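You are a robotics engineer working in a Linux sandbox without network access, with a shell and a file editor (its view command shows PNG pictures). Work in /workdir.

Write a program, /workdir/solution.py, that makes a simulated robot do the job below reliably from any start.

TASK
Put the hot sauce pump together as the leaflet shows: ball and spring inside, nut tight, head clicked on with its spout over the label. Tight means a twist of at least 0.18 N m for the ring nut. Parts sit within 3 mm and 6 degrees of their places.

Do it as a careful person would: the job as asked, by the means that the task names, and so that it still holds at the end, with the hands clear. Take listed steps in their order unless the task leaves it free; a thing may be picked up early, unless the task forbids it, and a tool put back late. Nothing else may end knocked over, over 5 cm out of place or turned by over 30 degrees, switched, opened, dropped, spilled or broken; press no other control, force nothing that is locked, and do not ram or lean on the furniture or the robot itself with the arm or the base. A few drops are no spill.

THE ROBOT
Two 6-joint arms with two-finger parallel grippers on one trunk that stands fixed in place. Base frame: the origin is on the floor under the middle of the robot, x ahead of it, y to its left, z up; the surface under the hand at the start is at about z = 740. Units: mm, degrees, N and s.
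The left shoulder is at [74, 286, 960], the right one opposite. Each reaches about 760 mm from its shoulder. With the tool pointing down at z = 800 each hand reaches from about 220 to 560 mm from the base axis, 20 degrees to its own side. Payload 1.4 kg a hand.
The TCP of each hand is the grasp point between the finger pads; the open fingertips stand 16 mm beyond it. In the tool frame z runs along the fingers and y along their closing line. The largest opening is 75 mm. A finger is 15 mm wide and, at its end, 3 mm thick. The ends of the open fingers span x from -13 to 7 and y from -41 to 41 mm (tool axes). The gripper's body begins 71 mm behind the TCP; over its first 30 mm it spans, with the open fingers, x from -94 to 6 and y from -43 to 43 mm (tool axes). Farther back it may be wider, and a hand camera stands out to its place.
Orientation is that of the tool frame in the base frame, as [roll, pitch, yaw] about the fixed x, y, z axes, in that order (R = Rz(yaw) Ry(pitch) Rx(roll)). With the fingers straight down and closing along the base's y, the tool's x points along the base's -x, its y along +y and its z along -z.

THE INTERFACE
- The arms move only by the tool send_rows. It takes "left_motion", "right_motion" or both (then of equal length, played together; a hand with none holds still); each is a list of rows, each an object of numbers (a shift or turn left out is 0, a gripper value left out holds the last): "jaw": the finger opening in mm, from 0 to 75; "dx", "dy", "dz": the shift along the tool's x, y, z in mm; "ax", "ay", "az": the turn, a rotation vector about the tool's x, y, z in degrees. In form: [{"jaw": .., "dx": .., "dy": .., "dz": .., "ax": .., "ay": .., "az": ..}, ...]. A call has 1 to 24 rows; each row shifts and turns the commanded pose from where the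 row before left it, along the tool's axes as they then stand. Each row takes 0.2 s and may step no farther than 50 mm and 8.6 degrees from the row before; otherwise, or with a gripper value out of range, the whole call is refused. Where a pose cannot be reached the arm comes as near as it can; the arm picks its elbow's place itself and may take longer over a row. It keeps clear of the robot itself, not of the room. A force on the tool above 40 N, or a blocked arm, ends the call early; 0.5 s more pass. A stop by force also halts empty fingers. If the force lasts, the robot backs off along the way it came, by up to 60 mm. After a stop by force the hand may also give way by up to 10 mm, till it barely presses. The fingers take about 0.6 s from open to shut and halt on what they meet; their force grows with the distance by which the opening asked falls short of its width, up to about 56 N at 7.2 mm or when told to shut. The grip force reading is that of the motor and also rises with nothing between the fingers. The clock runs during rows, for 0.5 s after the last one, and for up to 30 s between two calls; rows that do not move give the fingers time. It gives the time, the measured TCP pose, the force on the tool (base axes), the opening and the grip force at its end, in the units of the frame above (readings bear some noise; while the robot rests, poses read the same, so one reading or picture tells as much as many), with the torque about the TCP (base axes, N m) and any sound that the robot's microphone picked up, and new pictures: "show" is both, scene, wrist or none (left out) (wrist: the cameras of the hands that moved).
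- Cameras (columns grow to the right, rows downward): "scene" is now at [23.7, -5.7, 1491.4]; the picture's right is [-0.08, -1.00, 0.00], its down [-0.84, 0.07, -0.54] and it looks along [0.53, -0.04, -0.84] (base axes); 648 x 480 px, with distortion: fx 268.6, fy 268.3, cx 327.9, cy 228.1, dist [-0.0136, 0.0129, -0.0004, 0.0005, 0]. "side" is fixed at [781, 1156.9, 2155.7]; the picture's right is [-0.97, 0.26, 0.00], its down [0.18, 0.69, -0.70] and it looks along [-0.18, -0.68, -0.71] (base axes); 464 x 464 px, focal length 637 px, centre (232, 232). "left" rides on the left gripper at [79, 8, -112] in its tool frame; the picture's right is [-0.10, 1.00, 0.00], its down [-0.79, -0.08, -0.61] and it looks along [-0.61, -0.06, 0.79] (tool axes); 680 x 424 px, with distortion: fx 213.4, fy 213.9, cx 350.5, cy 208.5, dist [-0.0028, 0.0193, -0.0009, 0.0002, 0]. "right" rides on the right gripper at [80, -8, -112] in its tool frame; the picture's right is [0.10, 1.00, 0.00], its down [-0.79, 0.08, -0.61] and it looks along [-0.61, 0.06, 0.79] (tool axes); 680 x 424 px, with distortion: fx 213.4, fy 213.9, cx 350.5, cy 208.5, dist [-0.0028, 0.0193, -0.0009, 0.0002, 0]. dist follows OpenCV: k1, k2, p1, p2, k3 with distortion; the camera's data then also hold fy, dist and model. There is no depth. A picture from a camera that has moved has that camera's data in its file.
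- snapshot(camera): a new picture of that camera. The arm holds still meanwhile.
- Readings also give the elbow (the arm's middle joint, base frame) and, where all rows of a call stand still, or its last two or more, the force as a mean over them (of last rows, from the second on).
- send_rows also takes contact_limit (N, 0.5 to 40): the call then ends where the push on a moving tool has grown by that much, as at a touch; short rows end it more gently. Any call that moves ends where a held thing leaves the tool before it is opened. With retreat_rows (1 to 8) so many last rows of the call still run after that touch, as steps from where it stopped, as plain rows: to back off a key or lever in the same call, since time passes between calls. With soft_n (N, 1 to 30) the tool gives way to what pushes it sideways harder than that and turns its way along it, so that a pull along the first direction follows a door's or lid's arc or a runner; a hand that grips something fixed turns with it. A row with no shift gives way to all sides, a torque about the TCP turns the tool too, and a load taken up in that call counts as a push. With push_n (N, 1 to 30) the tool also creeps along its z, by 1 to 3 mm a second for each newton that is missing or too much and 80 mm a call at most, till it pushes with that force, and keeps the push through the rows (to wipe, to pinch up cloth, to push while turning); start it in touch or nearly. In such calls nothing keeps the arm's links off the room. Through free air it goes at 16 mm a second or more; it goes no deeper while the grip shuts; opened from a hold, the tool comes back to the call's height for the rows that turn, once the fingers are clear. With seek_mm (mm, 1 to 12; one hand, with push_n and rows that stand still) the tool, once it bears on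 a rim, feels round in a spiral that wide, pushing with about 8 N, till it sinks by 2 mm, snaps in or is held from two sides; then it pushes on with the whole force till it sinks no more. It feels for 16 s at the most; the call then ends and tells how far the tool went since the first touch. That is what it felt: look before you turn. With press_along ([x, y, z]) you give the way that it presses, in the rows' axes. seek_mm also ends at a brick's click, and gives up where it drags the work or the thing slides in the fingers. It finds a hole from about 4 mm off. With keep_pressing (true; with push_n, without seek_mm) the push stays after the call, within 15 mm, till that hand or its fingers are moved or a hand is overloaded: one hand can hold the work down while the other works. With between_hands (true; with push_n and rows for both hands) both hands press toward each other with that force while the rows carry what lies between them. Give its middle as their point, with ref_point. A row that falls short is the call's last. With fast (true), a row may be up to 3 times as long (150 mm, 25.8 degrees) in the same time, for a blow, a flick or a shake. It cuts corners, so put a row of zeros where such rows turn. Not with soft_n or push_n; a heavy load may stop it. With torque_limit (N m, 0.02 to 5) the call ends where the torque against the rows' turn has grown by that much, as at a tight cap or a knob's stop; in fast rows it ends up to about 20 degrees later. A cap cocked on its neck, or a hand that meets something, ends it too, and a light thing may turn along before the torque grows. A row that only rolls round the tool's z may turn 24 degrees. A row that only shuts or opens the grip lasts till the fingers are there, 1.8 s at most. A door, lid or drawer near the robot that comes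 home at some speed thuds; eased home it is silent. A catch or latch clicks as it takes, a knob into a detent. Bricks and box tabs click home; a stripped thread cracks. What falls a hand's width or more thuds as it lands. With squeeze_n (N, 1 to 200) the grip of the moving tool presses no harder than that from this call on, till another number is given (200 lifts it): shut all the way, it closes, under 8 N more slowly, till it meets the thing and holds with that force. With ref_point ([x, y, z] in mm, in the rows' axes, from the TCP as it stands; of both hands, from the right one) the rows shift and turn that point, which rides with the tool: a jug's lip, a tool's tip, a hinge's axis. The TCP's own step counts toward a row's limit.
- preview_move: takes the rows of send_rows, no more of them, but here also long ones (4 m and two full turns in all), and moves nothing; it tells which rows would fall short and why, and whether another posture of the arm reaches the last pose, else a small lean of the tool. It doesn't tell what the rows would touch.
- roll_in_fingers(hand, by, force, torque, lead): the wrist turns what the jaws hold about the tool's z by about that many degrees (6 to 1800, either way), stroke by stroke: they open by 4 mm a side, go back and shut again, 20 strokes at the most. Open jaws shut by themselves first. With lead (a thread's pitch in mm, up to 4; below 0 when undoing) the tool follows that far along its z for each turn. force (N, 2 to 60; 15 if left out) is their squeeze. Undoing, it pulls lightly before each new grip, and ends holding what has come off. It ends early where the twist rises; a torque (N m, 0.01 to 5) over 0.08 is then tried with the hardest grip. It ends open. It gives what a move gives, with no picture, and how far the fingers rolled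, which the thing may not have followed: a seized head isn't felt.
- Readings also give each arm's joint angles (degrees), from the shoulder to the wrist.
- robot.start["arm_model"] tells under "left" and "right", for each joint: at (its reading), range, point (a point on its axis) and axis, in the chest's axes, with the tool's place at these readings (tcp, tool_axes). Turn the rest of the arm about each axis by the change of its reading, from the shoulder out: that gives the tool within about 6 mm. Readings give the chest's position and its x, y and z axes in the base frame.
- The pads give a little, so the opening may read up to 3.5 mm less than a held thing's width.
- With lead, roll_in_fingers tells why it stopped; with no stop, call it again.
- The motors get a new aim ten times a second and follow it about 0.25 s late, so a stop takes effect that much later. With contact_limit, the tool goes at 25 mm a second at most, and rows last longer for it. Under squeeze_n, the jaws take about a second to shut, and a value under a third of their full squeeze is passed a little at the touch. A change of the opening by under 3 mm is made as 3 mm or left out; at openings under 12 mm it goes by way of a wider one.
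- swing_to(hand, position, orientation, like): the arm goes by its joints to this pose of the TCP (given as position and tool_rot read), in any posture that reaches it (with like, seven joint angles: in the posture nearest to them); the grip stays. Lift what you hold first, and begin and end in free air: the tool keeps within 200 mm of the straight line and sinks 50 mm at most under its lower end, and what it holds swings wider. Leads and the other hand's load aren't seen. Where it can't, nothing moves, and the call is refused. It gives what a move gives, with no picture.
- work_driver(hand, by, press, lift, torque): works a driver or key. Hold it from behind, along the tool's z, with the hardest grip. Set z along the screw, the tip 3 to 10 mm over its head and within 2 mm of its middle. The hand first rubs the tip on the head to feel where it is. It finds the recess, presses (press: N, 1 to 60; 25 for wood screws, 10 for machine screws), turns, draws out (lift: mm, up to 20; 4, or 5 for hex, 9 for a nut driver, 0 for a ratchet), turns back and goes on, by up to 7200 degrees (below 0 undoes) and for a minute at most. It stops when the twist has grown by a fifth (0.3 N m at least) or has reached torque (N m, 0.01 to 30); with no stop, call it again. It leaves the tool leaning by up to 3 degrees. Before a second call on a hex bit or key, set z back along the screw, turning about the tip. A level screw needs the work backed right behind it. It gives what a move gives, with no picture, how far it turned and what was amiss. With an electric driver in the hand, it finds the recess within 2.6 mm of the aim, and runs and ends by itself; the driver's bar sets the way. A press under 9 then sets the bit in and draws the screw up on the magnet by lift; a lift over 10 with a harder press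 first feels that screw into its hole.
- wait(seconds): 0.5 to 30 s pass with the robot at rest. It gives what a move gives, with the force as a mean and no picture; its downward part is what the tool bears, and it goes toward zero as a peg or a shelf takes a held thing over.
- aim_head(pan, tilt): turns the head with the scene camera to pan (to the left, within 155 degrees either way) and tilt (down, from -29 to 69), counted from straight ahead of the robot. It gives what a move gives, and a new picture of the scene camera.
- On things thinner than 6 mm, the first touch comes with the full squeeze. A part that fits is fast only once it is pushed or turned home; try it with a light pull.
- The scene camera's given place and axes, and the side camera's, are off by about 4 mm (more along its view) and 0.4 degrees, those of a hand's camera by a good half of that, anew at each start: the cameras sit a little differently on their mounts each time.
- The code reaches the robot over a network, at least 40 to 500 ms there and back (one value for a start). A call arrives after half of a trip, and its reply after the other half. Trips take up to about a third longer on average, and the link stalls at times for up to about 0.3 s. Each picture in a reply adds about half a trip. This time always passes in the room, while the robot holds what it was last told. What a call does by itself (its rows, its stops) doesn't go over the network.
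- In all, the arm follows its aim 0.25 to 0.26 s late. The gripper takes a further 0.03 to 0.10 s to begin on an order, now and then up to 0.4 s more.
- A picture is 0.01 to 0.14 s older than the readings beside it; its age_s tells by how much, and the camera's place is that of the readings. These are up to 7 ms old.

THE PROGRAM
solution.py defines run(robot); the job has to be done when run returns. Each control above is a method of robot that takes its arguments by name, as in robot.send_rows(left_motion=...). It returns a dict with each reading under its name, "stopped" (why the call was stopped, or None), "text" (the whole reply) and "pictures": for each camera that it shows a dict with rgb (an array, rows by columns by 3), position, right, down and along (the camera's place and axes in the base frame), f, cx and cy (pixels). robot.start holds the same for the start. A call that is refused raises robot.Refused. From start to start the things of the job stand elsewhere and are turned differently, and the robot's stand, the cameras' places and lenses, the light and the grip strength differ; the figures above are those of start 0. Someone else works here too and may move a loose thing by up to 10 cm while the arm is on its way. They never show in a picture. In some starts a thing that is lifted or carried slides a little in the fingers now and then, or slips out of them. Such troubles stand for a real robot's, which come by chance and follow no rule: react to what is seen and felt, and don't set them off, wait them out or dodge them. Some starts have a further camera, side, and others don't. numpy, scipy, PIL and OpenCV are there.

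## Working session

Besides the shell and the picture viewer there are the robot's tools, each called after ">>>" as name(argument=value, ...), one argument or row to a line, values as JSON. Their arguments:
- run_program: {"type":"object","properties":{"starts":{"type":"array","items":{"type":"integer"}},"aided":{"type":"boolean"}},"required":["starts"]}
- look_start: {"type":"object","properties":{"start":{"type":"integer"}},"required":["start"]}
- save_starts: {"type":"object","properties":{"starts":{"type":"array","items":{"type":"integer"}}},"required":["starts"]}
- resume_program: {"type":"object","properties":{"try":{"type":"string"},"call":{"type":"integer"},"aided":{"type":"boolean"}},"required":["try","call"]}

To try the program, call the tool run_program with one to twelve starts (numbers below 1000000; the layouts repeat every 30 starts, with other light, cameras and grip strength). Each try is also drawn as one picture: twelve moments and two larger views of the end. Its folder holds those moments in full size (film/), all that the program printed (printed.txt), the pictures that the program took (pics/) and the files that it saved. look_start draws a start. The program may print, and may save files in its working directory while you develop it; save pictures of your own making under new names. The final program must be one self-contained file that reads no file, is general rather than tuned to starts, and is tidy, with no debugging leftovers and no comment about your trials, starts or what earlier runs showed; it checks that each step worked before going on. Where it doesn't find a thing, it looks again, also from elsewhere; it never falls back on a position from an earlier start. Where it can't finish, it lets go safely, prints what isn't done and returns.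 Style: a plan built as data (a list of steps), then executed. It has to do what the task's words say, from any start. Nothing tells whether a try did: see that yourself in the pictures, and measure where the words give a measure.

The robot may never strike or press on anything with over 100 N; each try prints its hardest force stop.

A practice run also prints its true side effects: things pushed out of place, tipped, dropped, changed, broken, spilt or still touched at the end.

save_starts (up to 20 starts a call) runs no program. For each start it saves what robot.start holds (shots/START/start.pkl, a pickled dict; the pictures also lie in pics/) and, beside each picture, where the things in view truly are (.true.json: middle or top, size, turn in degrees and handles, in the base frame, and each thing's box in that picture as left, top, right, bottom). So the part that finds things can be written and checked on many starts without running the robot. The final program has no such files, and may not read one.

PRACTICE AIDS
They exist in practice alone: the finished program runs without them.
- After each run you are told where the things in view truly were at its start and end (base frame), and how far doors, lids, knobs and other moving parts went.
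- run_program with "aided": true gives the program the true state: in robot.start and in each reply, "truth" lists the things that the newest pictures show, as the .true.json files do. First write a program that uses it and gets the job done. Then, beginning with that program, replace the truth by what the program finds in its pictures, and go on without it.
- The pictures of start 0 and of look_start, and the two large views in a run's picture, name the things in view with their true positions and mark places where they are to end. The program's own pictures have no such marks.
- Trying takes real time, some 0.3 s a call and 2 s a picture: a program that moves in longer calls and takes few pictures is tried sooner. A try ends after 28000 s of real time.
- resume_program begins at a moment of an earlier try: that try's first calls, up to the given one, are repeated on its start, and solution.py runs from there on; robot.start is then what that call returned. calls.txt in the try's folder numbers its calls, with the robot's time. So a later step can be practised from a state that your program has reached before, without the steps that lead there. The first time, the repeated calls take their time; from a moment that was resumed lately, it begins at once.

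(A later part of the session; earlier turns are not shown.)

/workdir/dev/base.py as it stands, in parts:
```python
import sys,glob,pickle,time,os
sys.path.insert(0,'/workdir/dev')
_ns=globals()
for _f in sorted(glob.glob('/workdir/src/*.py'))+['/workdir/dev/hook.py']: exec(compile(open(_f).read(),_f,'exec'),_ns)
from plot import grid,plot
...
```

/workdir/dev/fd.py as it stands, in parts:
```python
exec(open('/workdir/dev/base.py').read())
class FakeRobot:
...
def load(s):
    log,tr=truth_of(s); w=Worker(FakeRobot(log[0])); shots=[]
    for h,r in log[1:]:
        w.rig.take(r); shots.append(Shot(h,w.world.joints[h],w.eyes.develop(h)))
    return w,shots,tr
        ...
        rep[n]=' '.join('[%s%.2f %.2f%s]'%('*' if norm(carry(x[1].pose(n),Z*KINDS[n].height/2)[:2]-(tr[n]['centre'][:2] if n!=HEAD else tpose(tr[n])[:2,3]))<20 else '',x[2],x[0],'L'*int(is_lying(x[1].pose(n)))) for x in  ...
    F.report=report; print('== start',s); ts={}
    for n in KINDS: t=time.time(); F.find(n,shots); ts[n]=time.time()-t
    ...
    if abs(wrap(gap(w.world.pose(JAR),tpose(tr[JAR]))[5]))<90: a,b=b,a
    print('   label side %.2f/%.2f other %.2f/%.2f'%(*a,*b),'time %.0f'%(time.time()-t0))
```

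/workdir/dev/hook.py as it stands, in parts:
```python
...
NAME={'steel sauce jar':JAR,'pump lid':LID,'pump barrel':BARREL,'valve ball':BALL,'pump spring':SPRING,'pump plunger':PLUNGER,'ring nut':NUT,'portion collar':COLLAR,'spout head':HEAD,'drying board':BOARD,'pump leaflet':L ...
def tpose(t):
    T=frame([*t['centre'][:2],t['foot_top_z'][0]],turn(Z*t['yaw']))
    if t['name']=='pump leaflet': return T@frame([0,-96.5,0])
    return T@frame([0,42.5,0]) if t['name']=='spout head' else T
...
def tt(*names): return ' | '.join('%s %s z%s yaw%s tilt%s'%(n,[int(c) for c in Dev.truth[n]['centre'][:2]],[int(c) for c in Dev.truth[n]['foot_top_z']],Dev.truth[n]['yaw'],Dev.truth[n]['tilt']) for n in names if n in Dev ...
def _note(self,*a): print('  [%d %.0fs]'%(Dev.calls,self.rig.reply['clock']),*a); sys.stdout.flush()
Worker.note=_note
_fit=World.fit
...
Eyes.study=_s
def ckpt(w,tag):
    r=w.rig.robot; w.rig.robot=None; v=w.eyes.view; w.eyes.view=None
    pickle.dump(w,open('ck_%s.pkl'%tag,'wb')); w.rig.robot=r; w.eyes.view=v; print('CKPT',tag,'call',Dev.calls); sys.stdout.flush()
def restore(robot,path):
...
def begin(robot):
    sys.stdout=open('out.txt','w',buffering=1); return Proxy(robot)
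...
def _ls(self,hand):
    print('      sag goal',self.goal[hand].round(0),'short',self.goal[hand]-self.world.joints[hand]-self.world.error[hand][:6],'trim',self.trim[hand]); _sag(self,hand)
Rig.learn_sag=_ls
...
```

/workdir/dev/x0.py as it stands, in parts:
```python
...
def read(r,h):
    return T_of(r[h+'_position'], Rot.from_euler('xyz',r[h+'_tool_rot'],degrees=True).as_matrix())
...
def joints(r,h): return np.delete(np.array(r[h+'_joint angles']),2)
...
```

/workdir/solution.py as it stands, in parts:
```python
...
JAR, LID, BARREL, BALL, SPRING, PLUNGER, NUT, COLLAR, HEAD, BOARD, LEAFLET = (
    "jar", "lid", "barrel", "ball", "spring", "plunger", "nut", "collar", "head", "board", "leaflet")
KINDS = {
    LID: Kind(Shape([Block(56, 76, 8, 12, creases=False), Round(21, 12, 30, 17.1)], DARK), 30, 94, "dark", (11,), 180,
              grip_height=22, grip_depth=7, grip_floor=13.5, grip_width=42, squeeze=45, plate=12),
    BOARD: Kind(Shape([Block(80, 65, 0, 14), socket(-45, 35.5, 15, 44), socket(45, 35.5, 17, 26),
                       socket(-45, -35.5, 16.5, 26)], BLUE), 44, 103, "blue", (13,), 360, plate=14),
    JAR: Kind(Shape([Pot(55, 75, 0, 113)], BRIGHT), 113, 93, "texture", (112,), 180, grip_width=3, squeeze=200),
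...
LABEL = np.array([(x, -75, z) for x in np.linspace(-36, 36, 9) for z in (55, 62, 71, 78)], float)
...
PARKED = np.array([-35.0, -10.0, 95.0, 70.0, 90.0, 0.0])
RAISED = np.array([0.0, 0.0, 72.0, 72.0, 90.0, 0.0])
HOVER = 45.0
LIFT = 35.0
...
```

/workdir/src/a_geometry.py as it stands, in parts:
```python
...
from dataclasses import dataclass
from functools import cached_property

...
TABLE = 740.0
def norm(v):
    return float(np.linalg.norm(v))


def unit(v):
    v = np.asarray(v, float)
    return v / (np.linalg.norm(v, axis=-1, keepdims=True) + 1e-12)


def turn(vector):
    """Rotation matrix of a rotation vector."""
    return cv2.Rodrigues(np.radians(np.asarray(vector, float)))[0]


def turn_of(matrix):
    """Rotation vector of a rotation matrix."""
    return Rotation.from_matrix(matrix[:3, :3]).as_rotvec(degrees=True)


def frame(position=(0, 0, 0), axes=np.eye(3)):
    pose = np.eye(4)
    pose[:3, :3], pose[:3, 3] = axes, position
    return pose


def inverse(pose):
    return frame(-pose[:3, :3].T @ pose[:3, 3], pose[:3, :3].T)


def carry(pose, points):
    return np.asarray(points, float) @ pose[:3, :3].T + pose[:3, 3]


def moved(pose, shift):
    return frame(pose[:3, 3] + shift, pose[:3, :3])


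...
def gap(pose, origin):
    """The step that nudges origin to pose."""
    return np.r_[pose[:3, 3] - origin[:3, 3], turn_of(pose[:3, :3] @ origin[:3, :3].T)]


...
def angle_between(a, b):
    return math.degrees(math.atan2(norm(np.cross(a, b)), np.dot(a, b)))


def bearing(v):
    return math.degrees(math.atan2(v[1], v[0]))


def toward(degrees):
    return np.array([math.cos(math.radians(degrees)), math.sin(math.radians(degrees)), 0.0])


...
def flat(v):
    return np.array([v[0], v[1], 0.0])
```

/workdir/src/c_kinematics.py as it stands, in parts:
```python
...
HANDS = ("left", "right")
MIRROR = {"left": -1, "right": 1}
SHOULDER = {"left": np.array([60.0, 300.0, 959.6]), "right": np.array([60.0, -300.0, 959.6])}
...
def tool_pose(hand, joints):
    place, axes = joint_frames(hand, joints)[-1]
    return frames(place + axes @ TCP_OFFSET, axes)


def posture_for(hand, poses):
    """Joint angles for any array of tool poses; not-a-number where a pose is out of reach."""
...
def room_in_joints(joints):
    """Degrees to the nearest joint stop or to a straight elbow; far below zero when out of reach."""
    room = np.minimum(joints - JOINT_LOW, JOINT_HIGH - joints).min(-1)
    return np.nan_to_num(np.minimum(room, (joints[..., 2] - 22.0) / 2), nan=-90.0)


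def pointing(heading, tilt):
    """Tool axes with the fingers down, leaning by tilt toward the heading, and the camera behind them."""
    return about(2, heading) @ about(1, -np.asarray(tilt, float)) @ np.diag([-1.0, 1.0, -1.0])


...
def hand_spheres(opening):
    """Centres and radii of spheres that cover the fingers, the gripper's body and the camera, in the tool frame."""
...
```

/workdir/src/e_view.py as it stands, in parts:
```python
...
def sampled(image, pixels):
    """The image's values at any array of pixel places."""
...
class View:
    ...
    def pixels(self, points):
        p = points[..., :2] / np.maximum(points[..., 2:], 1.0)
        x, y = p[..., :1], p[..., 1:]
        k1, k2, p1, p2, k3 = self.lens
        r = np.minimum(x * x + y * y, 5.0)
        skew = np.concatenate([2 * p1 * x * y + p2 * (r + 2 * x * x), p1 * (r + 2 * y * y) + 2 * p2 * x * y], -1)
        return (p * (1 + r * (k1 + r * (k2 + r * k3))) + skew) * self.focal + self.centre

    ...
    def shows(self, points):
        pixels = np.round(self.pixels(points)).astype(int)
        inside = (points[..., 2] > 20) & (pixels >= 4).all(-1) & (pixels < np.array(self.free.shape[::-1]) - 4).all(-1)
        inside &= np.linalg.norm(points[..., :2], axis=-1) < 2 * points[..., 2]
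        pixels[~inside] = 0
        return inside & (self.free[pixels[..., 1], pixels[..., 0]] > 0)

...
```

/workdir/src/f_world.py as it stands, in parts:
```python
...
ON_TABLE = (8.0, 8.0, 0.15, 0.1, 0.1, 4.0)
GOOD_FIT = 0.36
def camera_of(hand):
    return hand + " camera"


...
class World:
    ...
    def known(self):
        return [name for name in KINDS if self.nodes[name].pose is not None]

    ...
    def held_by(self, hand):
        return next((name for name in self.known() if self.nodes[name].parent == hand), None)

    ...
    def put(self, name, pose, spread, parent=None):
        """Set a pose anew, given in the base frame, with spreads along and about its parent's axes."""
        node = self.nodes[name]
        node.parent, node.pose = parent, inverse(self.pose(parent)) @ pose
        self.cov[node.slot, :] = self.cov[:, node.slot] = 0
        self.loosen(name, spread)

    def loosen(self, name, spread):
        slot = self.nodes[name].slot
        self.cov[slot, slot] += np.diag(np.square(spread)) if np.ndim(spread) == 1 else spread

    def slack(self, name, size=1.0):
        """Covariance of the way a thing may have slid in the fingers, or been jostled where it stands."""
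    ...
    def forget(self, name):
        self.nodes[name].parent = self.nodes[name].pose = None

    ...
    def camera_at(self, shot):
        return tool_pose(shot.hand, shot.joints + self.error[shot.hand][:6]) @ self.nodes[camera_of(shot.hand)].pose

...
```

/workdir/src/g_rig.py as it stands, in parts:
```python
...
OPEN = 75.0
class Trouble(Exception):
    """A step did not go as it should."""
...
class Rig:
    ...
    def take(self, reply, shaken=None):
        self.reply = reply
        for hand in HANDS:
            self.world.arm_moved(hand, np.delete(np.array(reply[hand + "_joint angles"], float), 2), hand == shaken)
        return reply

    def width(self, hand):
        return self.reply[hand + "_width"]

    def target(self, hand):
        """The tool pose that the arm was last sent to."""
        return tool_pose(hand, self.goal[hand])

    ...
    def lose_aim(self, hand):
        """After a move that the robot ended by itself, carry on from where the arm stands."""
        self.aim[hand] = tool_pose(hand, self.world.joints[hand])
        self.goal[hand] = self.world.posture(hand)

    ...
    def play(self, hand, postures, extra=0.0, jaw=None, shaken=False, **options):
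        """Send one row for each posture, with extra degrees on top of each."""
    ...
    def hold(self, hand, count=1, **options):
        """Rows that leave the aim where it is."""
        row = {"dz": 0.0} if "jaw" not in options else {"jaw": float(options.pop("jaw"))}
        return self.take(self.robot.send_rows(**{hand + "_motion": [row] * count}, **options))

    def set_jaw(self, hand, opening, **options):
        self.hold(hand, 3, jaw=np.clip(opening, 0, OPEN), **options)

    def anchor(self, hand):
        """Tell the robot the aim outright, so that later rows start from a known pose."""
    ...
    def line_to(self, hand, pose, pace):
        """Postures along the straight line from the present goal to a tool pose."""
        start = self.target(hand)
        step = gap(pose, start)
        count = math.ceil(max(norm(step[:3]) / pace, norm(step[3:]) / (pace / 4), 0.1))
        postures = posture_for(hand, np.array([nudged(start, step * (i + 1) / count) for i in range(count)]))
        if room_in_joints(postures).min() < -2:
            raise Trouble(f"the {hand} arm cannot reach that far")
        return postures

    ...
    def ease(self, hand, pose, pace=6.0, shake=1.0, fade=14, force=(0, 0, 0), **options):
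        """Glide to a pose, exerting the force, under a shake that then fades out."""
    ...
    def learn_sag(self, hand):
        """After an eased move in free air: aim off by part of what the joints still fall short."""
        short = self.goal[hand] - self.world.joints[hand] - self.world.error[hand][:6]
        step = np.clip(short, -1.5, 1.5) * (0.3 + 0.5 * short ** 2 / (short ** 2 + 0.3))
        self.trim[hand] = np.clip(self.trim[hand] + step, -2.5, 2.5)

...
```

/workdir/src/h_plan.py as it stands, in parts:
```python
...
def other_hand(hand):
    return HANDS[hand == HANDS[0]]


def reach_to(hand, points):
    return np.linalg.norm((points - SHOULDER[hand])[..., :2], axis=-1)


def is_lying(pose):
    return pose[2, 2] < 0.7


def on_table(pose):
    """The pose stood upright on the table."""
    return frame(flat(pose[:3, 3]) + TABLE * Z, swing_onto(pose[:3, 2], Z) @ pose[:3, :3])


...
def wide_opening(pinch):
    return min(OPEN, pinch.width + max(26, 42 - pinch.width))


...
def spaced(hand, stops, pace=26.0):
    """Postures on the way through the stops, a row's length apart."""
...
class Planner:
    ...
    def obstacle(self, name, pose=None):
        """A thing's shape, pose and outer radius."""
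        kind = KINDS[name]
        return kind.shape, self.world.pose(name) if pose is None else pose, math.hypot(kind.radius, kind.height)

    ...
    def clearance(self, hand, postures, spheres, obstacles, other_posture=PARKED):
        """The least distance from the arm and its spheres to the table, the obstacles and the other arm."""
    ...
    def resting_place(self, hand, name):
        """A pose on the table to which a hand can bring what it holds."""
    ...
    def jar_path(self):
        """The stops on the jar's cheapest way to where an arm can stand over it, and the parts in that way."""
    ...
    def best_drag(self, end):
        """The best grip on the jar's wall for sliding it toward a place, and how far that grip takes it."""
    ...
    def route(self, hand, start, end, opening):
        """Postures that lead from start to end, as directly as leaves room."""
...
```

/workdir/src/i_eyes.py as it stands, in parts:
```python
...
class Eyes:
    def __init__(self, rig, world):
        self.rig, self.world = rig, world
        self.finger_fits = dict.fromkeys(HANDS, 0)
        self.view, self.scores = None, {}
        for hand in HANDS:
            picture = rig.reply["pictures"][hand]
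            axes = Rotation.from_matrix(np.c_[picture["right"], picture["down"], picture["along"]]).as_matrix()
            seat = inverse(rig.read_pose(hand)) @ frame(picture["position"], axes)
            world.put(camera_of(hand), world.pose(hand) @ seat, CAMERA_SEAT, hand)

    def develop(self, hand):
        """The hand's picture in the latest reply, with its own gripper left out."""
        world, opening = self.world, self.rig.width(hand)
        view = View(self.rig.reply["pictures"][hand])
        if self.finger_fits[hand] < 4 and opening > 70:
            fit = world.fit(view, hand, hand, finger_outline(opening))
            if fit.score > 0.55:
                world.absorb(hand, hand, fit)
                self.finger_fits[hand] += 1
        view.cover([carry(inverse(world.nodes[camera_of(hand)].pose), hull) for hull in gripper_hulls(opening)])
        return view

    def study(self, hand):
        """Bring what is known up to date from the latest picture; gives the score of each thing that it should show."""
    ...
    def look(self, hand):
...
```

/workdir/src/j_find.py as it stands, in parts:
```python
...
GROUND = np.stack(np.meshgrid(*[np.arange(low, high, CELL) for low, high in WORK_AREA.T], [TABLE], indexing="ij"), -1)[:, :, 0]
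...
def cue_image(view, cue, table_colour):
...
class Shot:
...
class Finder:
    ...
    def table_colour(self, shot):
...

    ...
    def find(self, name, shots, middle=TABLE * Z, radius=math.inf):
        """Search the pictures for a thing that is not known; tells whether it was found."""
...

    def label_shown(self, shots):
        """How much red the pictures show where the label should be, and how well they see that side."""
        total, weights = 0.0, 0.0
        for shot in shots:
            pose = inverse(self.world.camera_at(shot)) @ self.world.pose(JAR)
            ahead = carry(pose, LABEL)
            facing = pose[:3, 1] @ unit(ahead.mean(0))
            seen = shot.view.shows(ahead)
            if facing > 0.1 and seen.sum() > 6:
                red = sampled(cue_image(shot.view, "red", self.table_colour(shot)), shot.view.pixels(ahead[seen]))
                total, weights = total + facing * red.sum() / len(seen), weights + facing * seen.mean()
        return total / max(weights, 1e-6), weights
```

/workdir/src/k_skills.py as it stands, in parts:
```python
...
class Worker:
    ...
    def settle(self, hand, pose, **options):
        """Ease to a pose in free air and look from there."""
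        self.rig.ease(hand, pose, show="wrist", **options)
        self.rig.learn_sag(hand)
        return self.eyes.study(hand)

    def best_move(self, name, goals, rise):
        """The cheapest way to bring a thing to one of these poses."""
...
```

```bash
cd /workdir && rm src/k_skills.py && python - <<'E'
s=open('src/j_find.py').read()
i=s.index('    def label_shown')
s=s[:i]+'''    def label_vote(self, shots):
        """Above zero if the pictures show the label on the side of the jar where it is expected, or none opposite."""
        vote = 0.0
        for side in (1, -1):
            red, weight = 0.0, 0.0
            for shot in shots:
                pose = inverse(self.world.camera_at(shot)) @ self.world.pose(JAR)
                ahead = carry(pose, LABEL * (side, side, 1))
                facing = side * pose[:3, 1] @ unit(ahead.mean(0))
                seen = shot.view.shows(ahead)
                if facing > 0.1 and seen.sum() > 6:
                    image = cue_image(shot.view, "red", self.table_colour(shot))
                    red += facing * sampled(image, shot.view.pixels(ahead[seen])).sum() / len(seen)
                    weight += facing * seen.mean()
            vote += side * (red - 0.2 * weight) / max(weight, 1.0)
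        return vote


'''
open('src/j_find.py','w').write(s)
E
cat > src/k_scout.py <<'E'
# --------------------------------------------------------------------------- going round and searching

# Heading toward the middle, reach, height, tilt and roll of the tool for a first look over the table.
SURVEY = ((-25, 300, 1000, 2, 0), (-12, 430, 1000, 14, 15), (20, 440, 1000, 15, -10),
          (22, 260, 1000, -2, 0), (45, 420, 1000, 12, -35), (55, 330, 980, 0, 35))
OUTLOOKS = [(heading, reach, height, np.interp(reach, (300, 540), (0, 35)), roll) for heading, reach, height, roll in
            itertools.product(range(-45, 76, 15), range(220, 541, 80), (905, 990), (-55, 0, 55))]
NEARBY = 170.0


def outlook(hand, heading, reach, height, tilt, roll):
    m = MIRROR[hand]
    place = flat(SHOULDER[hand]) + reach * toward(m * heading) + height * Z
    return posture_for(hand, frame(place, pointing(m * heading, tilt) @ turn(m * roll * Z)))


class Scout:
    def __init__(self, robot):
        self.world = World()
        self.rig = Rig(robot, self.world)
        self.eyes = Eyes(self.rig, self.world)
        self.planner = Planner(self.world)
        self.finder = Finder(self.world)
        self.last_seen = {}

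    def note(self, *things):
        pass

    def travel(self, hand, posture, **options):
        rig = self.rig
        if room_in_joints(posture) < -2:
            raise Trouble(f"the {hand} arm cannot reach that far")
        rig.trim[hand] = np.zeros(6)
        rig.play(hand, self.planner.route(hand, rig.goal[hand], posture, rig.width(hand)), **options)

    def park(self, hand):
        if np.abs(self.rig.goal[hand] - PARKED).max() > 5:
            self.travel(hand, PARKED)
            self.rig.anchor(hand)

    def go_to(self, hand, pose):
        """Make way for a hand, take it to a pose and look from there."""
        self.park(other_hand(hand))
        self.travel(hand, posture_for(hand, pose))
        self.rig.anchor(hand)
        return self.settle(hand, pose, fade=8)

    def settle(self, hand, pose, **options):
        """Ease to a pose in free air and look from there."""
        self.rig.ease(hand, pose, show="wrist", **options)
        self.rig.learn_sag(hand)
        return self.eyes.study(hand)

    def tour(self, stops):
        """A picture from each of these hands and postures."""
        shots = []
        for hand, posture in sorted(stops, key=lambda stop: (stop[0], stop[1][0])):
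            self.park(other_hand(hand))
            if self.rig.width(hand) < OPEN - 3:
                self.rig.set_jaw(hand, OPEN)
            self.travel(hand, posture, show="wrist")
            self.eyes.study(hand)
            shots.append(Shot(hand, self.world.joints[hand], self.eyes.view))
        return shots

    def best_outlooks(self, points, count):
        """Hands and postures that between them see the points from close by and from several sides."""
        world, obstacles, stops, sight = self.world, self.planner.obstacles(), [], []
        for hand in HANDS:
            postures = np.array([outlook(hand, *entry) for entry in OUTLOOKS])
            postures = postures[room_in_joints(postures) > 5]
            for posture in postures[self.planner.clearance(hand, postures, hand_spheres(OPEN), obstacles) > 28]:
                camera = tool_pose(hand, posture) @ world.nodes[camera_of(hand)].pose
                ahead = carry(inverse(camera), points)
                seen = self.eyes.open_view[hand].shows(ahead)
                for shape, pose, _ in obstacles:
                    back = inverse(pose)
                    seen[seen] = shape.depth(carry(back, camera[:3, 3]), carry(back, points[seen])) < 0.5
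                stops.append((hand, posture))
                sight.append(seen * np.minimum(230 / np.linalg.norm(ahead, axis=1), 1) ** 2)
        chosen, sight, wanted = [], np.array(sight), np.ones(len(points))
        places = np.array([tool_pose(*stop)[:3, 3] for stop in stops])
        for _ in range(count):
            best = (sight @ wanted).argmax()
            chosen.append(stops[best])
            wanted = wanted * (1 - 0.7 * sight[best])
            sight[np.linalg.norm(places - places[best], axis=1) < 70] *= 0.1
        return chosen

    def lose(self, name):
        """Note that a thing is not where it was thought to be."""
        self.last_seen[name] = self.world.pose(name)[:3, 3]
        self.world.forget(name)

    def locate(self, name):
        """Unless a thing is known, look for it: round its last place, then all over the table."""
        searches = [(self.last_seen[name], NEARBY, 5)] if name in self.last_seen else []
        searches += [(self.world.pose(BOARD)[:3, 3], NEARBY, 5)] if BOARD in self.world.known() and not searches else []
        shots = []
        for middle, radius, count in searches + [(TABLE * Z, math.inf, 14)]:
            if name not in self.world.known():
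                cells = GROUND[:170:10, ::10].reshape(-1, 3) + 20 * Z
                cells = cells[np.linalg.norm((cells - middle)[:, :2], axis=1) < 0.7 * radius]
                shots += self.tour(self.best_outlooks(cells, count)) if len(cells) else []
                self.identify(name, shots, middle, radius)
        if name not in self.world.known():
            raise Trouble(f"the {name} is nowhere to be seen")

    def identify(self, name, shots, middle=TABLE * Z, radius=math.inf):
        if self.finder.find(name, shots, middle, radius) and name == JAR:
            vote = self.finder.label_vote(shots)
            if abs(vote) < 0.1:
                sides = carry(self.world.pose(JAR), [(0, -85, 65), (0, 85, 65)])
                vote = self.finder.label_vote(shots + self.tour(self.best_outlooks(sides, 4)))
            self.note("label vote", vote)
            if vote < 0:
                self.world.nodes[JAR].pose = self.world.pose(JAR) @ frame(axes=turn(180 * Z))

    def survey(self):
        rig = self.rig
        for hand in HANDS:
            rig.anchor(hand)
            rig.play(hand, spaced(hand, [rig.goal[hand], np.r_[PARKED[0], RAISED[1:]]]))
            self.park(hand)
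        shots = self.tour([(hand, outlook(hand, *entry)) for hand in HANDS for entry in SURVEY])
        for name in KINDS:
            if name not in self.world.known():
                self.identify(name, shots)
        for name in KINDS:
            if KINDS[name].pinch:
                self.locate(name)


E
cat > src/l_handling.py <<'E'
# --------------------------------------------------------------------------- taking, carrying and putting down

IN_HAND = (0.8, 0.25, 0.8, 0.6, 1.5, 1.0)
PUT_DOWN = (3.0, 3.0, 0.15, 0.1, 0.1, 3.0)
PICK_TOLERANCE = (1.8, 2.5, 1.6)
JAR_FRICTION = 6.0


class Handler(Scout):
    def __init__(self, robot):
        super().__init__(robot)
        self.pinch = dict.fromkeys(HANDS)

    def expect(self, hand, name):
        """Make sure that the latest picture, or one from close by, shows a thing where it should be."""
        start = self.rig.target(hand)
        for shift in ((0, 0, 0), (12, 0, -10), (0, 10, -15)):
            if any(shift):
                self.settle(hand, start @ frame(shift), fade=6)
            if self.eyes.scores.get(name, 0) > GOOD_FIT:
                return
        if self.world.nodes[name].parent is None:
            self.lose(name)
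        raise Trouble(f"the {name} is not where it was")

    def holds(self, hand):
        return self.pinch[hand] is not None and -5 < self.rig.width(hand) - self.pinch[hand].width < 3.5

    def close_on(self, name, move):
        """Bring the open fingers round a thing, watching it, and shut them."""
        hand, rig, world = move.hand, self.rig, self.world

        def tool(back=0.0):
            return world.pose(name) @ move.grip @ frame(-back * Z)

        rig.set_jaw(hand, wide_opening(move.pinch))
        self.go_to(hand, tool(HOVER))
        self.expect(hand, name)
        self.settle(hand, tool(HOVER / 2), fade=10)
        self.expect(hand, name)
        for attempt in range(6):
            scores = self.settle(hand, tool(), shake=0.9)
            miss = carry(inverse(world.pose(hand)), tool()[:3, 3])
            self.note("pick miss", miss)
            if scores.get(name, 1) < 0.6 * GOOD_FIT:
                self.lose(name)
                raise Trouble(f"the {name} has moved")
            if (np.abs(miss) < np.multiply(PICK_TOLERANCE, 1 + 0.15 * attempt + (name == JAR))).all():
                break
        self.pinch[hand] = move.pinch
        rig.set_jaw(hand, 0, squeeze_n=move.pinch.squeeze)
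        rig.hold(hand, 2)
        self.note("grip", rig.width(hand), rig.reply[hand + "_grip_force"])
        if not self.holds(hand):
            raise Trouble(f"the fingers did not close on the {name}")

    def pick(self, name, move):
        hand, rig, world = move.hand, self.rig, self.world
        self.close_on(name, move)
        pose, tool = world.pose(name), world.pose(hand)
        off_middle = carry(inverse(tool) @ pose, move.pinch.height * Z)[1]
        world.put(name, moved(pose, -off_middle * tool[:3, 1]), IN_HAND, hand)
        self.settle(hand, moved(rig.target(hand), LIFT * Z), pace=5, fade=6)
        self.check_hold(hand, name)

    def check_hold(self, hand, name):
        if not self.holds(hand):
            raise Trouble(f"the {name} slipped out of the fingers")
        if self.eyes.scores.get(name, 0) < GOOD_FIT:
            self.world.loosen(name, self.world.slack(name, 2.0))
            if self.eyes.look(hand).get(name, 0) < GOOD_FIT:
                raise Trouble(f"the {name} has slid in the fingers")

    def tool_for(self, hand, name, goal):
        """The tool pose that brings the held thing to the goal; a round one keeps the goal's heading as it may."""
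        return goal @ inverse(self.world.nodes[name].pose)

    def miss(self, name, goal):
        return gap(self.world.pose(name), goal)

    def withdraw(self, hand, distance=HOVER):
        """Draw the hand back along its fingers, or else straight up, and look."""
        start = self.rig.target(hand)
        ways = [start @ frame(-share * distance * Z) for share in (1, 0.6)] + [moved(start, 0.6 * distance * Z), start]
        pose = next(pose for pose in ways if room_in_joints(posture_for(hand, pose)) > 0 or pose is start)
        self.rig.trim[hand] = np.zeros(6)
        return self.settle(hand, pose, pace=5, fade=4, shake=0.8)

    def let_go(self, hand, name, pose, spread, parent=None):
        """Open the fingers, draw back, and tell whether the thing is seen at this pose."""
        opening = wide_opening(self.pinch[hand])
        self.rig.set_jaw(hand, min(self.pinch[hand].width + 8, opening))
        self.rig.set_jaw(hand, opening)
        self.pinch[hand] = None
        self.world.put(name, pose, spread, parent)
        return self.withdraw(hand).get(name, 0) > GOOD_FIT

    def set_down(self, hand, name, goal):
        def above(height):
            return moved(goal, height * Z)

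        self.go_to(hand, self.tool_for(hand, name, above(LIFT - 5)))
        self.check_hold(hand, name)
        self.settle(hand, self.tool_for(hand, name, above(7)), fade=10)
        for depth in (0.5, 2.5, 5, 8):
            self.rig.ease(hand, self.tool_for(hand, name, above(-depth)), pace=2, shake=0.7, fade=6, show="wrist")
            self.eyes.study(hand)
            self.note("set down", self.miss(name, goal))
            if self.miss(name, goal)[2] < 1:
                break
        if not self.let_go(hand, name, on_table(self.world.pose(name)), PUT_DOWN):
            self.expect(hand, name)

    def relay(self, name, hands, **options):
        """Stand a thing at a free place near these hands."""
        self.locate(name)
        move = self.planner.relay(name, hands, **options)
        if not move.hand:
            raise Trouble(f"neither hand can move the {name}")
        self.note("relay", name, move.hand, move.cost, move.goal()[:2, 3], angle_between(move.grip[:3, 2], -Z))
        self.pick(name, move)
        self.set_down(move.hand, name, move.goal())

    def drag_jar(self, end):
        """Slide the jar toward a place, as far as one grip on its wall takes it."""
        rig, world, move = self.rig, self.world, self.planner.best_drag(end)
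        if not move.hand:
            raise Trouble("neither hand can reach the jar")
        hand = move.hand
        self.note("drag", hand, move.cost, move.grip[:3, 3], angle_between(move.grip[:3, 2], -Z), move.goal()[:2, 3])
        self.close_on(JAR, move)
        start, grip = world.pose(hand), inverse(world.pose(hand)) @ world.pose(JAR)
        way = flat(move.goal()[:3, 3] - world.pose(JAR)[:3, 3])
        count, lag = math.ceil(norm(way) / 45), np.zeros(3)
        for share in np.minimum(np.arange(1, count + 2) / count, 1):
            pose = moved(start, share * way)
            force = JAR_FRICTION * unit(way) + 2 * Z + 0.2 * lag
            rig.ease(hand, pose, pace=5, shake=0.6, fade=2, force=force)
            world.put(JAR, on_table(world.pose(hand) @ grip), ON_TABLE)
            behind = flat(gap(pose, world.pose(hand)))
            self.note("dragged", gap(pose, world.pose(hand)), force, rig.reply[hand + "_wrist_force"])
            lag += behind
            if norm(behind) > 45 or norm(lag) > 80 or not self.holds(hand):
                break
        rig.goal[hand] = world.posture(hand)
        rig.ease(hand, rig.target(hand), fade=8)
        if not self.let_go(hand, JAR, on_table(world.pose(hand) @ grip), ON_TABLE):
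            self.expect(hand, JAR)

    def fetch_jar(self):
        """Bring the jar to where an arm can stand over it; parts in its way are stood aside first."""
        for _ in range(12):
            self.locate(JAR)
            pose = self.world.pose(JAR)
            stops, blocking = self.planner.jar_path()
            self.note("jar path", np.array(stops)[:, :2].tolist(), blocking)
            ahead = [stop for stop in stops if norm(stop - pose[:3, 3]) > 20]
            if not ahead:
                return
            if blocking:
                lane = [self.planner.obstacle(JAR, frame(place, pose[:3, :3]))
                        for a, b in zip(stops, stops[1:]) for place in np.linspace(a, b, int(norm(b - a) / 30) + 2)]
                self.relay(blocking[0], HANDS, reserved=lane)
            else:
                self.drag_jar(ahead[0])
        raise Trouble("the jar does not come within reach")

    def recover(self):
        """After trouble: put down what is still held, and take the hands out of the way."""
        for hand in HANDS:
            name = self.world.held_by(hand)
            self.rig.hold(hand)
            if name and self.holds(hand):
                self.rig.anchor(hand)
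                self.set_down(hand, name, self.planner.resting_place(hand, name))
            elif np.abs(self.rig.goal[hand] - PARKED).max() > 5:
                if name:
                    self.lose(name)
                if self.pinch[hand]:
                    self.rig.set_jaw(hand, max(wide_opening(self.pinch[hand]), self.rig.width(hand) + 8))
                self.pinch[hand] = None
                self.withdraw(hand)
                self.rig.anchor(hand)


E
cat > src/m_assembly.py <<'E'
# --------------------------------------------------------------------------- putting the pump together

STEEPEST = 20.0         # the tool's greatest tilt while it fits a part
BLOCKED = 4.8           # a part that stays this far above its aim rests on something
NUT_TORQUE = 0.25
NUT_PITCH = 3.0
NUT_HOME = (LID, 16.0)
SEATED = (0.8, 0.8, 2.5, 1.5, 1.5, 2.0)


@dataclass
class Fitting:
    """How a part goes to its place. Each level is a thing, and the height of the part's foot in that thing's frame."""
    part: str
    mouth: tuple        # the level at which it is lined up, just short of entering
    play: float         # how far off the axis it may be there
    way: tuple          # the levels that it has to get down to
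    further: tuple      # levels that it is taken to if it goes freely; it drops the rest of the way
    seat: tuple


class Worker(Handler):
    def level(self, level, axes=np.eye(3)):
        """The upright pose at a level, over or under the middle of that thing's top."""
        base, height = level
        top = KINDS[base].height
        return frame(carry(self.world.pose(base), top * Z) + (height - top) * Z, axes)

    def aims(self, name):
        """The ways in which a part may be turned at its place."""
        spins = np.arange(0, 360, KINDS[name].symmetry or 360)
        return [self.world.pose(JAR)[:3, :3] @ turn(spin * Z) for spin in spins]

    def fetch(self, fitting):
        """A move that takes a part to its place; where there is none, the part is first stood within easy reach."""
        name, last = fitting.part, (fitting.mouth, *fitting.way, *fitting.further)[-1]
        rise = self.level(fitting.mouth)[2, 3] - self.level(last)[2, 3] + 20
        goals = [self.level(last, axes) for axes in self.aims(name)]

        def direct(pose):
            return self.planner.best_move(name, pose, goals, rise, STEEPEST)

        for _ in range(4):
            self.locate(name)
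            move = direct(self.world.pose(name))
            if move.hand:
                return move
            hands = [hand for hand in HANDS if reach_to(hand, goals[0][:3, 3]) < 450]
            self.relay(name, hands or HANDS, onward=lambda pose: direct(pose).cost)
        raise Trouble(f"the {name} cannot be brought to the jar")

    def lower(self, hand, name, goal):
        """Ease the held part down to a pose; tells whether it got there."""
        self.rig.ease(hand, self.tool_for(hand, name, goal()), pace=1.5, shake=0.9, fade=6, show="wrist")
        self.eyes.study(hand)
        self.note("lowered", self.miss(name, goal()))
        return self.miss(name, goal())[2] < BLOCKED and self.holds(hand)

    def insert(self, fitting, move):
        """Line the held part up and lower it, trying again where it catches; gives the way it is turned."""
        hand, name, (base, mouth) = move.hand, fitting.part, fitting.mouth
        spin = turn_of(self.world.pose(JAR)[:3, :3].T @ move.goal()[:3, :3])[2]

        def goal(level):
            return self.level(level, self.world.pose(JAR)[:3, :3] @ turn(spin * Z))

        def hover(height, **options):
            self.settle(hand, self.tool_for(hand, name, goal((base, height))), **options)
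            self.check_hold(hand, name)

        self.go_to(hand, self.tool_for(hand, name, goal((base, mouth + 20))))
        self.check_hold(hand, name)
        for _ in range(4):
            for attempt in range(8):
                hover(mouth)
                miss = self.miss(name, goal(fitting.mouth))
                self.note("align", miss)
                if norm(miss[:2]) < fitting.play * (1 + 0.1 * attempt) and abs(miss[2]) < 3:
                    break
            if all(self.lower(hand, name, partial(goal, level)) for level in fitting.way):
                all(self.lower(hand, name, partial(goal, level)) for level in fitting.further)
                return goal
            hover(mouth + 6, pace=3)
        hover(mouth + 20)
        raise Trouble(f"the {name} does not go in")

    def fit(self, fitting):
        name, world = fitting.part, self.world
        move = self.fetch(fitting)
        self.note("fit", name, move.hand, move.cost, angle_between(move.grip[:3, 2], -Z))
        self.pick(name, move)
        goal = self.insert(fitting, move)
        if name == HEAD:
            self.press_head(move.hand, goal)
        seen = self.let_go(move.hand, name, goal(fitting.seat), SEATED, fitting.seat[0])
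        self.note("seated", seen, self.miss(name, goal(fitting.seat)))
        if name in (BALL, SPRING):
            self.peer(move.hand)
            world.forget(name)

    def peer(self, hand):
        top = self.level((BARREL, 104))[:3, 3]
        axes = pointing(bearing(top - SHOULDER[hand]), -10)
        self.go_to(hand, frame(top + 135 * Z - axes @ self.world.nodes[camera_of(hand)].pose[:3, 3], axes))

    def tighten(self):
        rig, world = self.rig, self.world
        hand = min(HANDS, key=lambda hand: reach_to(hand, world.pose(NUT)[:3, 3]))
        axes = pointing(bearing(world.pose(NUT)[:3, 3] - SHOULDER[hand]), 0)

        def tool(above=0.0):
            return self.level((LID, world.nodes[NUT].pose[2, 3] + 21 + above), axes)

        rig.set_jaw(hand, OPEN)
        self.go_to(hand, tool(HOVER))
        stops = 0
        for _ in range(10):
            for _ in range(3):
                self.settle(hand, tool())
                if norm(gap(world.pose(hand), tool())[:3]) < 2:
                    break
            reply = rig.take(rig.robot.roll_in_fingers(hand=hand, by=300, force=25, torque=NUT_TORQUE, lead=NUT_PITCH))
            rig.lose_aim(hand)
            rig.anchor(hand)
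            height = max(world.nodes[NUT].pose[2, 3] - NUT_PITCH * reply["fingers rolled"] / 360, NUT_HOME[1])
            world.put(NUT, self.level((LID, height)), (0.3, 0.3, 1, 0.3, 0.3, 1), LID)
            self.eyes.look(hand)
            self.note("rolled", reply["fingers rolled"], height, world.nodes[NUT].pose[:3, 3], gap(world.pose(hand), tool()))
            stops = stops + 1 if "twist" in (reply["stopped"] or "") else 0
            if stops == 2:
                break
        self.settle(hand, tool())
        self.withdraw(hand)
        self.note("nut", world.nodes[NUT].pose[:3, 3])
        if stops < 2:
            raise Trouble("the nut does not tighten")

    def clear_hands(self):
        for hand in HANDS:
            self.park(hand)


E
cat > src/n_main.py <<'E'
# --------------------------------------------------------------------------- the job

ATTEMPTS = 6


@dataclass
class Step:
    what: str
    skill: callable
    fitting: Fitting = None


def levels(base, *heights):
    return tuple((base, height) for height in heights)


PLAN = [
    Step("find the parts", Worker.survey),
    Step("bring the jar within reach", Worker.fetch_jar),
    Step("put the lid on the jar", Worker.fit,
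         Fitting(LID, (JAR, 118), 1.0, levels(JAR, 103), (), (JAR, 105))),
    Step("put the barrel into the lid", Worker.fit,
         Fitting(BARREL, (LID, 35), 1.2, levels(LID, 22, 9, -3, -16), levels(LID, -35, -55), (LID, -71))),
    Step("drop the ball into the barrel", Worker.fit,
         Fitting(BALL, (BARREL, 108), 2.0, (), (), (BARREL, 11))),
    Step("put the spring into the barrel", Worker.fit,
         Fitting(SPRING, (BARREL, 109), 1.0, levels(BARREL, 96), levels(BARREL, 87), (BARREL, 31))),
    Step("put the plunger into the barrel", Worker.fit,
         Fitting(PLUNGER, (BARREL, 109), 0.7, levels(BARREL, 96, 84), levels(BARREL, 72), (BARREL, 71))),
    Step("set the ring nut on the neck", Worker.fit,
         Fitting(NUT, (PLUNGER, 86), 0.7, levels(PLUNGER, 70, 55) + levels(LID, 38, 23), (), (LID, 25))),
    Step("tighten the ring nut", Worker.tighten),
    Step("put the portion collar over the rod", Worker.fit,
         Fitting(COLLAR, (PLUNGER, 86), 0.8, levels(PLUNGER, 73), levels(LID, 56, 43), (LID, 37))),
    Step("click the head on, spout over the label", Worker.fit,
         Fitting(HEAD, (PLUNGER, 86), 0.6, levels(PLUNGER, 77), (), (PLUNGER, 66))),
    Step("take the hands away", Worker.clear_hands),
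]


def carry_out(worker, step, troubles):
    """Try a step until it works, recovering in between; tells whether it did."""
    for _ in range(ATTEMPTS):
        try:
            worker.recover() if worker.troubled else None
            worker.troubled = False
            step.skill(worker, step.fitting) if step.fitting else step.skill(worker)
            return True
        except troubles as trouble:
            worker.troubled = True
            print(f"{step.what}: {trouble}")
    return False


def run(robot):
    worker, troubles = Worker(robot), (Trouble, robot.Refused)
    worker.troubled = False
    for index, step in enumerate(PLAN):
        if not carry_out(worker, step, troubles):
            print("Not done: " + "; ".join(step.what for step in PLAN[index:-1]) + ".")
            carry_out(worker, PLAN[-1], troubles)
            return
    print("The pump is together.")
E
python - <<'E'
import os; os.chdir('/workdir')
def sub(path,a,b):
    s=open(path).read(); assert a in s,(path,a); open(path,'w').write(s.replace(a,b,1))
sub('src/a_geometry.py','import cached_property','import cached_property, partial')
sub('src/i_eyes.py','self.view, self.scores = None, {}','self.view, self.scores, self.open_view = None, {}, {}')
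sub('src/i_eyes.py','        return view\n','        if opening > 70:\n            self.open_view[hand] = view\n        return view\n')
sub('dev/hook.py','Worker.note=_note','Scout.note=_note')
sub('dev/hook.py',"w.eyes.view=None\n","w.eyes.view=None; ov=w.eyes.open_view; w.eyes.open_view={h:_bare(x) for h,x in ov.items()}\n")
sub('dev/hook.py',"w.eyes.view=v; print","w.eyes.view=v; w.eyes.open_view=ov; print")
sub('dev/hook.py',"def ckpt(","def _bare(v):\n    v=copy.copy(v); v.__dict__={k:x for k,x in v.__dict__.items() if k in ('focal','centre','lens','free')}; return v\ndef ckpt(")
sub('dev/hook.py',"    print('      sag goal'","    0 and print('      sag goal'")
E
cat > dev/d1.py <<'E'


_carry_out=carry_out
def carry_out(worker,step,troubles):
    print('=====',step.what); t=time.process_time(); r=_carry_out(worker,step,troubles)
    n=step.fitting.part if step.fitting else JAR
    print('  TRUTH',tt(*(KINDS if step is PLAN[0] else dict.fromkeys([n,JAR,PLUNGER if n in (NUT,COLLAR,HEAD) else n,NUT if 'nut' in step.what else n]))),'cpu %.0f'%(time.process_time()-t))
    if step is PLAN[0]: print('  FOUND',' | '.join('%s %s'%(k,worker.world.pose(k)[:3,3].round()) for k in worker.world.known()))
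    ckpt(worker,str(PLAN.index(step))); return r
for _c,_k,_i in ((Handler,'pick',0),(Handler,'set_down',1),(Handler,'drag_jar',None)):
    def _w(f=getattr(_c,_k),k=_k,i=_i):
        def g(self,*a,**kw):
            try: return f(self,*a,**kw)
            finally: print('   after',k,tt(JAR if i is None else a[i]))
        return g
    setattr(_c,_k,_w())
def _rep(self,n,g,t): print('    find',n,' '.join('[%s %.2f %.2f%s]'%(x[1].pose(n)[:2,3].round(),x[2],x[0],'L'*int(is_lying(x[1].pose(n)))) for x in t))
Finder.report=_rep
_run=run
def run(robot):
    robot=begin(robot)
    try: _run(robot)
    except Exception: traceback.print_exc(file=sys.stdout)
E
cat > dev/h1.py <<'E'
def press_head(w,h,goal):
    rig,world=w.rig,w.world; n=HEAD; print(tt(n,PLUNGER)); ckpt(w,'headon')
    for F in (2,4,7,10,14,18,22,26,30,34):
        T=w.tool_for(h,n,goal((LID,w.miss(n,goal((LID,0)))[2]-2)))
        r=rig.ease(h,T,shake=.8,fade=6,force=-F*Z,show='wrist'); w.eyes.study(h)
        w.note('F',F,r[h+'_wrist_force'],w.miss(n,goal((LID,0))),tt(n,PLUNGER))
        if 'click' in r['text']: print(r['text']); break
    ckpt(w,'pressed')
    rig.ease(h,w.tool_for(h,n,goal((LID,66))),pace=2,show='wrist'); w.eyes.study(h); print(tt(n,PLUNGER))
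Worker.press_head=press_head
E
cat > dev/pl.py <<'E'
exec(open('/workdir/dev/base.py').read())
import json,re
def layout(s):
    tr={}
    for f in glob.glob('/workdir/shots/%d/pics/*.true.json'%s):
        for t in json.load(open(f))['things']:
            if t['name'] in NAME: tr[NAME[t['name']]]=t
    return tr
class FakeRobot:
    Refused=Exception
    def __init__(s,st): s.start=st
def tp(t,n):
    if not t['tilt'] or n in (BALL,LEAFLET): return tpose(t)
    k=KINDS[n]; return frame([*t['centre'][:2],740],turn(Z*t['yaw']))@frame((0,k.height/2,k.lying[0]),turn(k.lying[1]*X))
class Dry(Worker):
    def note(s,*a):
        if a[0] in ('relay','fit','jar path'): print('   ',*[np.round(x,0) if isinstance(x,(float,np.ndarray)) else x for x in a])
    def locate(s,n): pass
    def pick(s,n,m): pass
    def set_down(s,h,n,g): s.world.put(n,g,ON_TABLE)
    def drag_jar(s,end):
        m=s.planner.best_drag(end)
        if not m.hand: raise Trouble('no drag')
        print('    drag',m.hand,round(m.cost),m.grip[:2,3].round(),round(angle_between(m.grip[:3,2],-Z)),m.goal()[:2,3].round()); s.world.put(JAR,m.goal(),ON_TABLE)
    def fit(s,f):
        if f.part not in s.world.known(): return
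        m=s.fetch(f); print('    fit',f.part,m.hand,round(m.cost),round(angle_between(m.grip[:3,2],-Z)),end=';')
        s.world.put(f.part,s.level(f.seat,m.goal()[:3,:3]),SEATED,f.seat[0])
for s in map(int,sys.argv[1:]):
    w=Dry(FakeRobot(pickle.load(open('/workdir/shots/%d/start.pkl'%s,'rb')))); t0=time.time()
    for n,t in layout(s).items(): w.world.put(n,tp(t,n),ON_TABLE)
    print('== start',s,w.world.pose(JAR)[:2,3])
    try:
        w.fetch_jar()
        for st in PLAN:
            if st.fitting: w.fit(st.fitting)
    except Trouble as e: print('TROUBLE',e)
    print(' time %.0f'%(time.time()-t0))
E
export OMP_NUM_THREADS=1 OPENBLAS_NUM_THREADS=1; timeout 550 python dev/pl.py 0 4 29 2>&1 | tail -50
```

```text
== start 0 [456. -98.]
    jar path [[456.0, -98.0], [306.0, -53.0]] []
    drag right 4 [  2. -74.] 0 [306. -53.]
    jar path [[306.0, -53.0], [306.0, -53.0]] []
    fit lid left 16 20;    relay barrel right 33.0 [ 400. -240.] 38.0
    fit barrel right 14 10;    fit spring right 14 10;    relay plunger right 32.0 [ 400. -240.] 45.0
    fit plunger right 12 10;    fit nut right 14 10;    fit collar right 25 10;    fit head left 15 20; time 1
== start 4 [ 346. -123.]
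    jar path [[346.0, -123.0], [346.0, -123.0]] []
    fit lid right 16 20;    relay barrel right 36.0 [ 340. -421.] 45.0
    fit barrel right 14 10;    fit ball right 18 0;    fit spring right 17 20;    fit plunger right 14 10;    fit nut right 13 10;    fit collar right 21 10;    relay head left 32.0 [310.  20.] 0.0
    fit head right 14 10; time 1
== start 29 [719.  -1.]
    jar path [[719.0, -1.0], [719.0, -316.0], [404.0, -316.0]] ['nut', 'plunger']
    relay nut right 19.0 [ 340. -157.] 20.0
    jar path [[719.0, -1.0], [719.0, -316.0], [404.0, -316.0]] ['plunger']
    relay plunger right 11.0 [280. -46.] 0.0
    jar path [[719.0, -1.0], [719.0, -316.0], [404.0, -316.0]] []
TROUBLE no drag
 time 1
```

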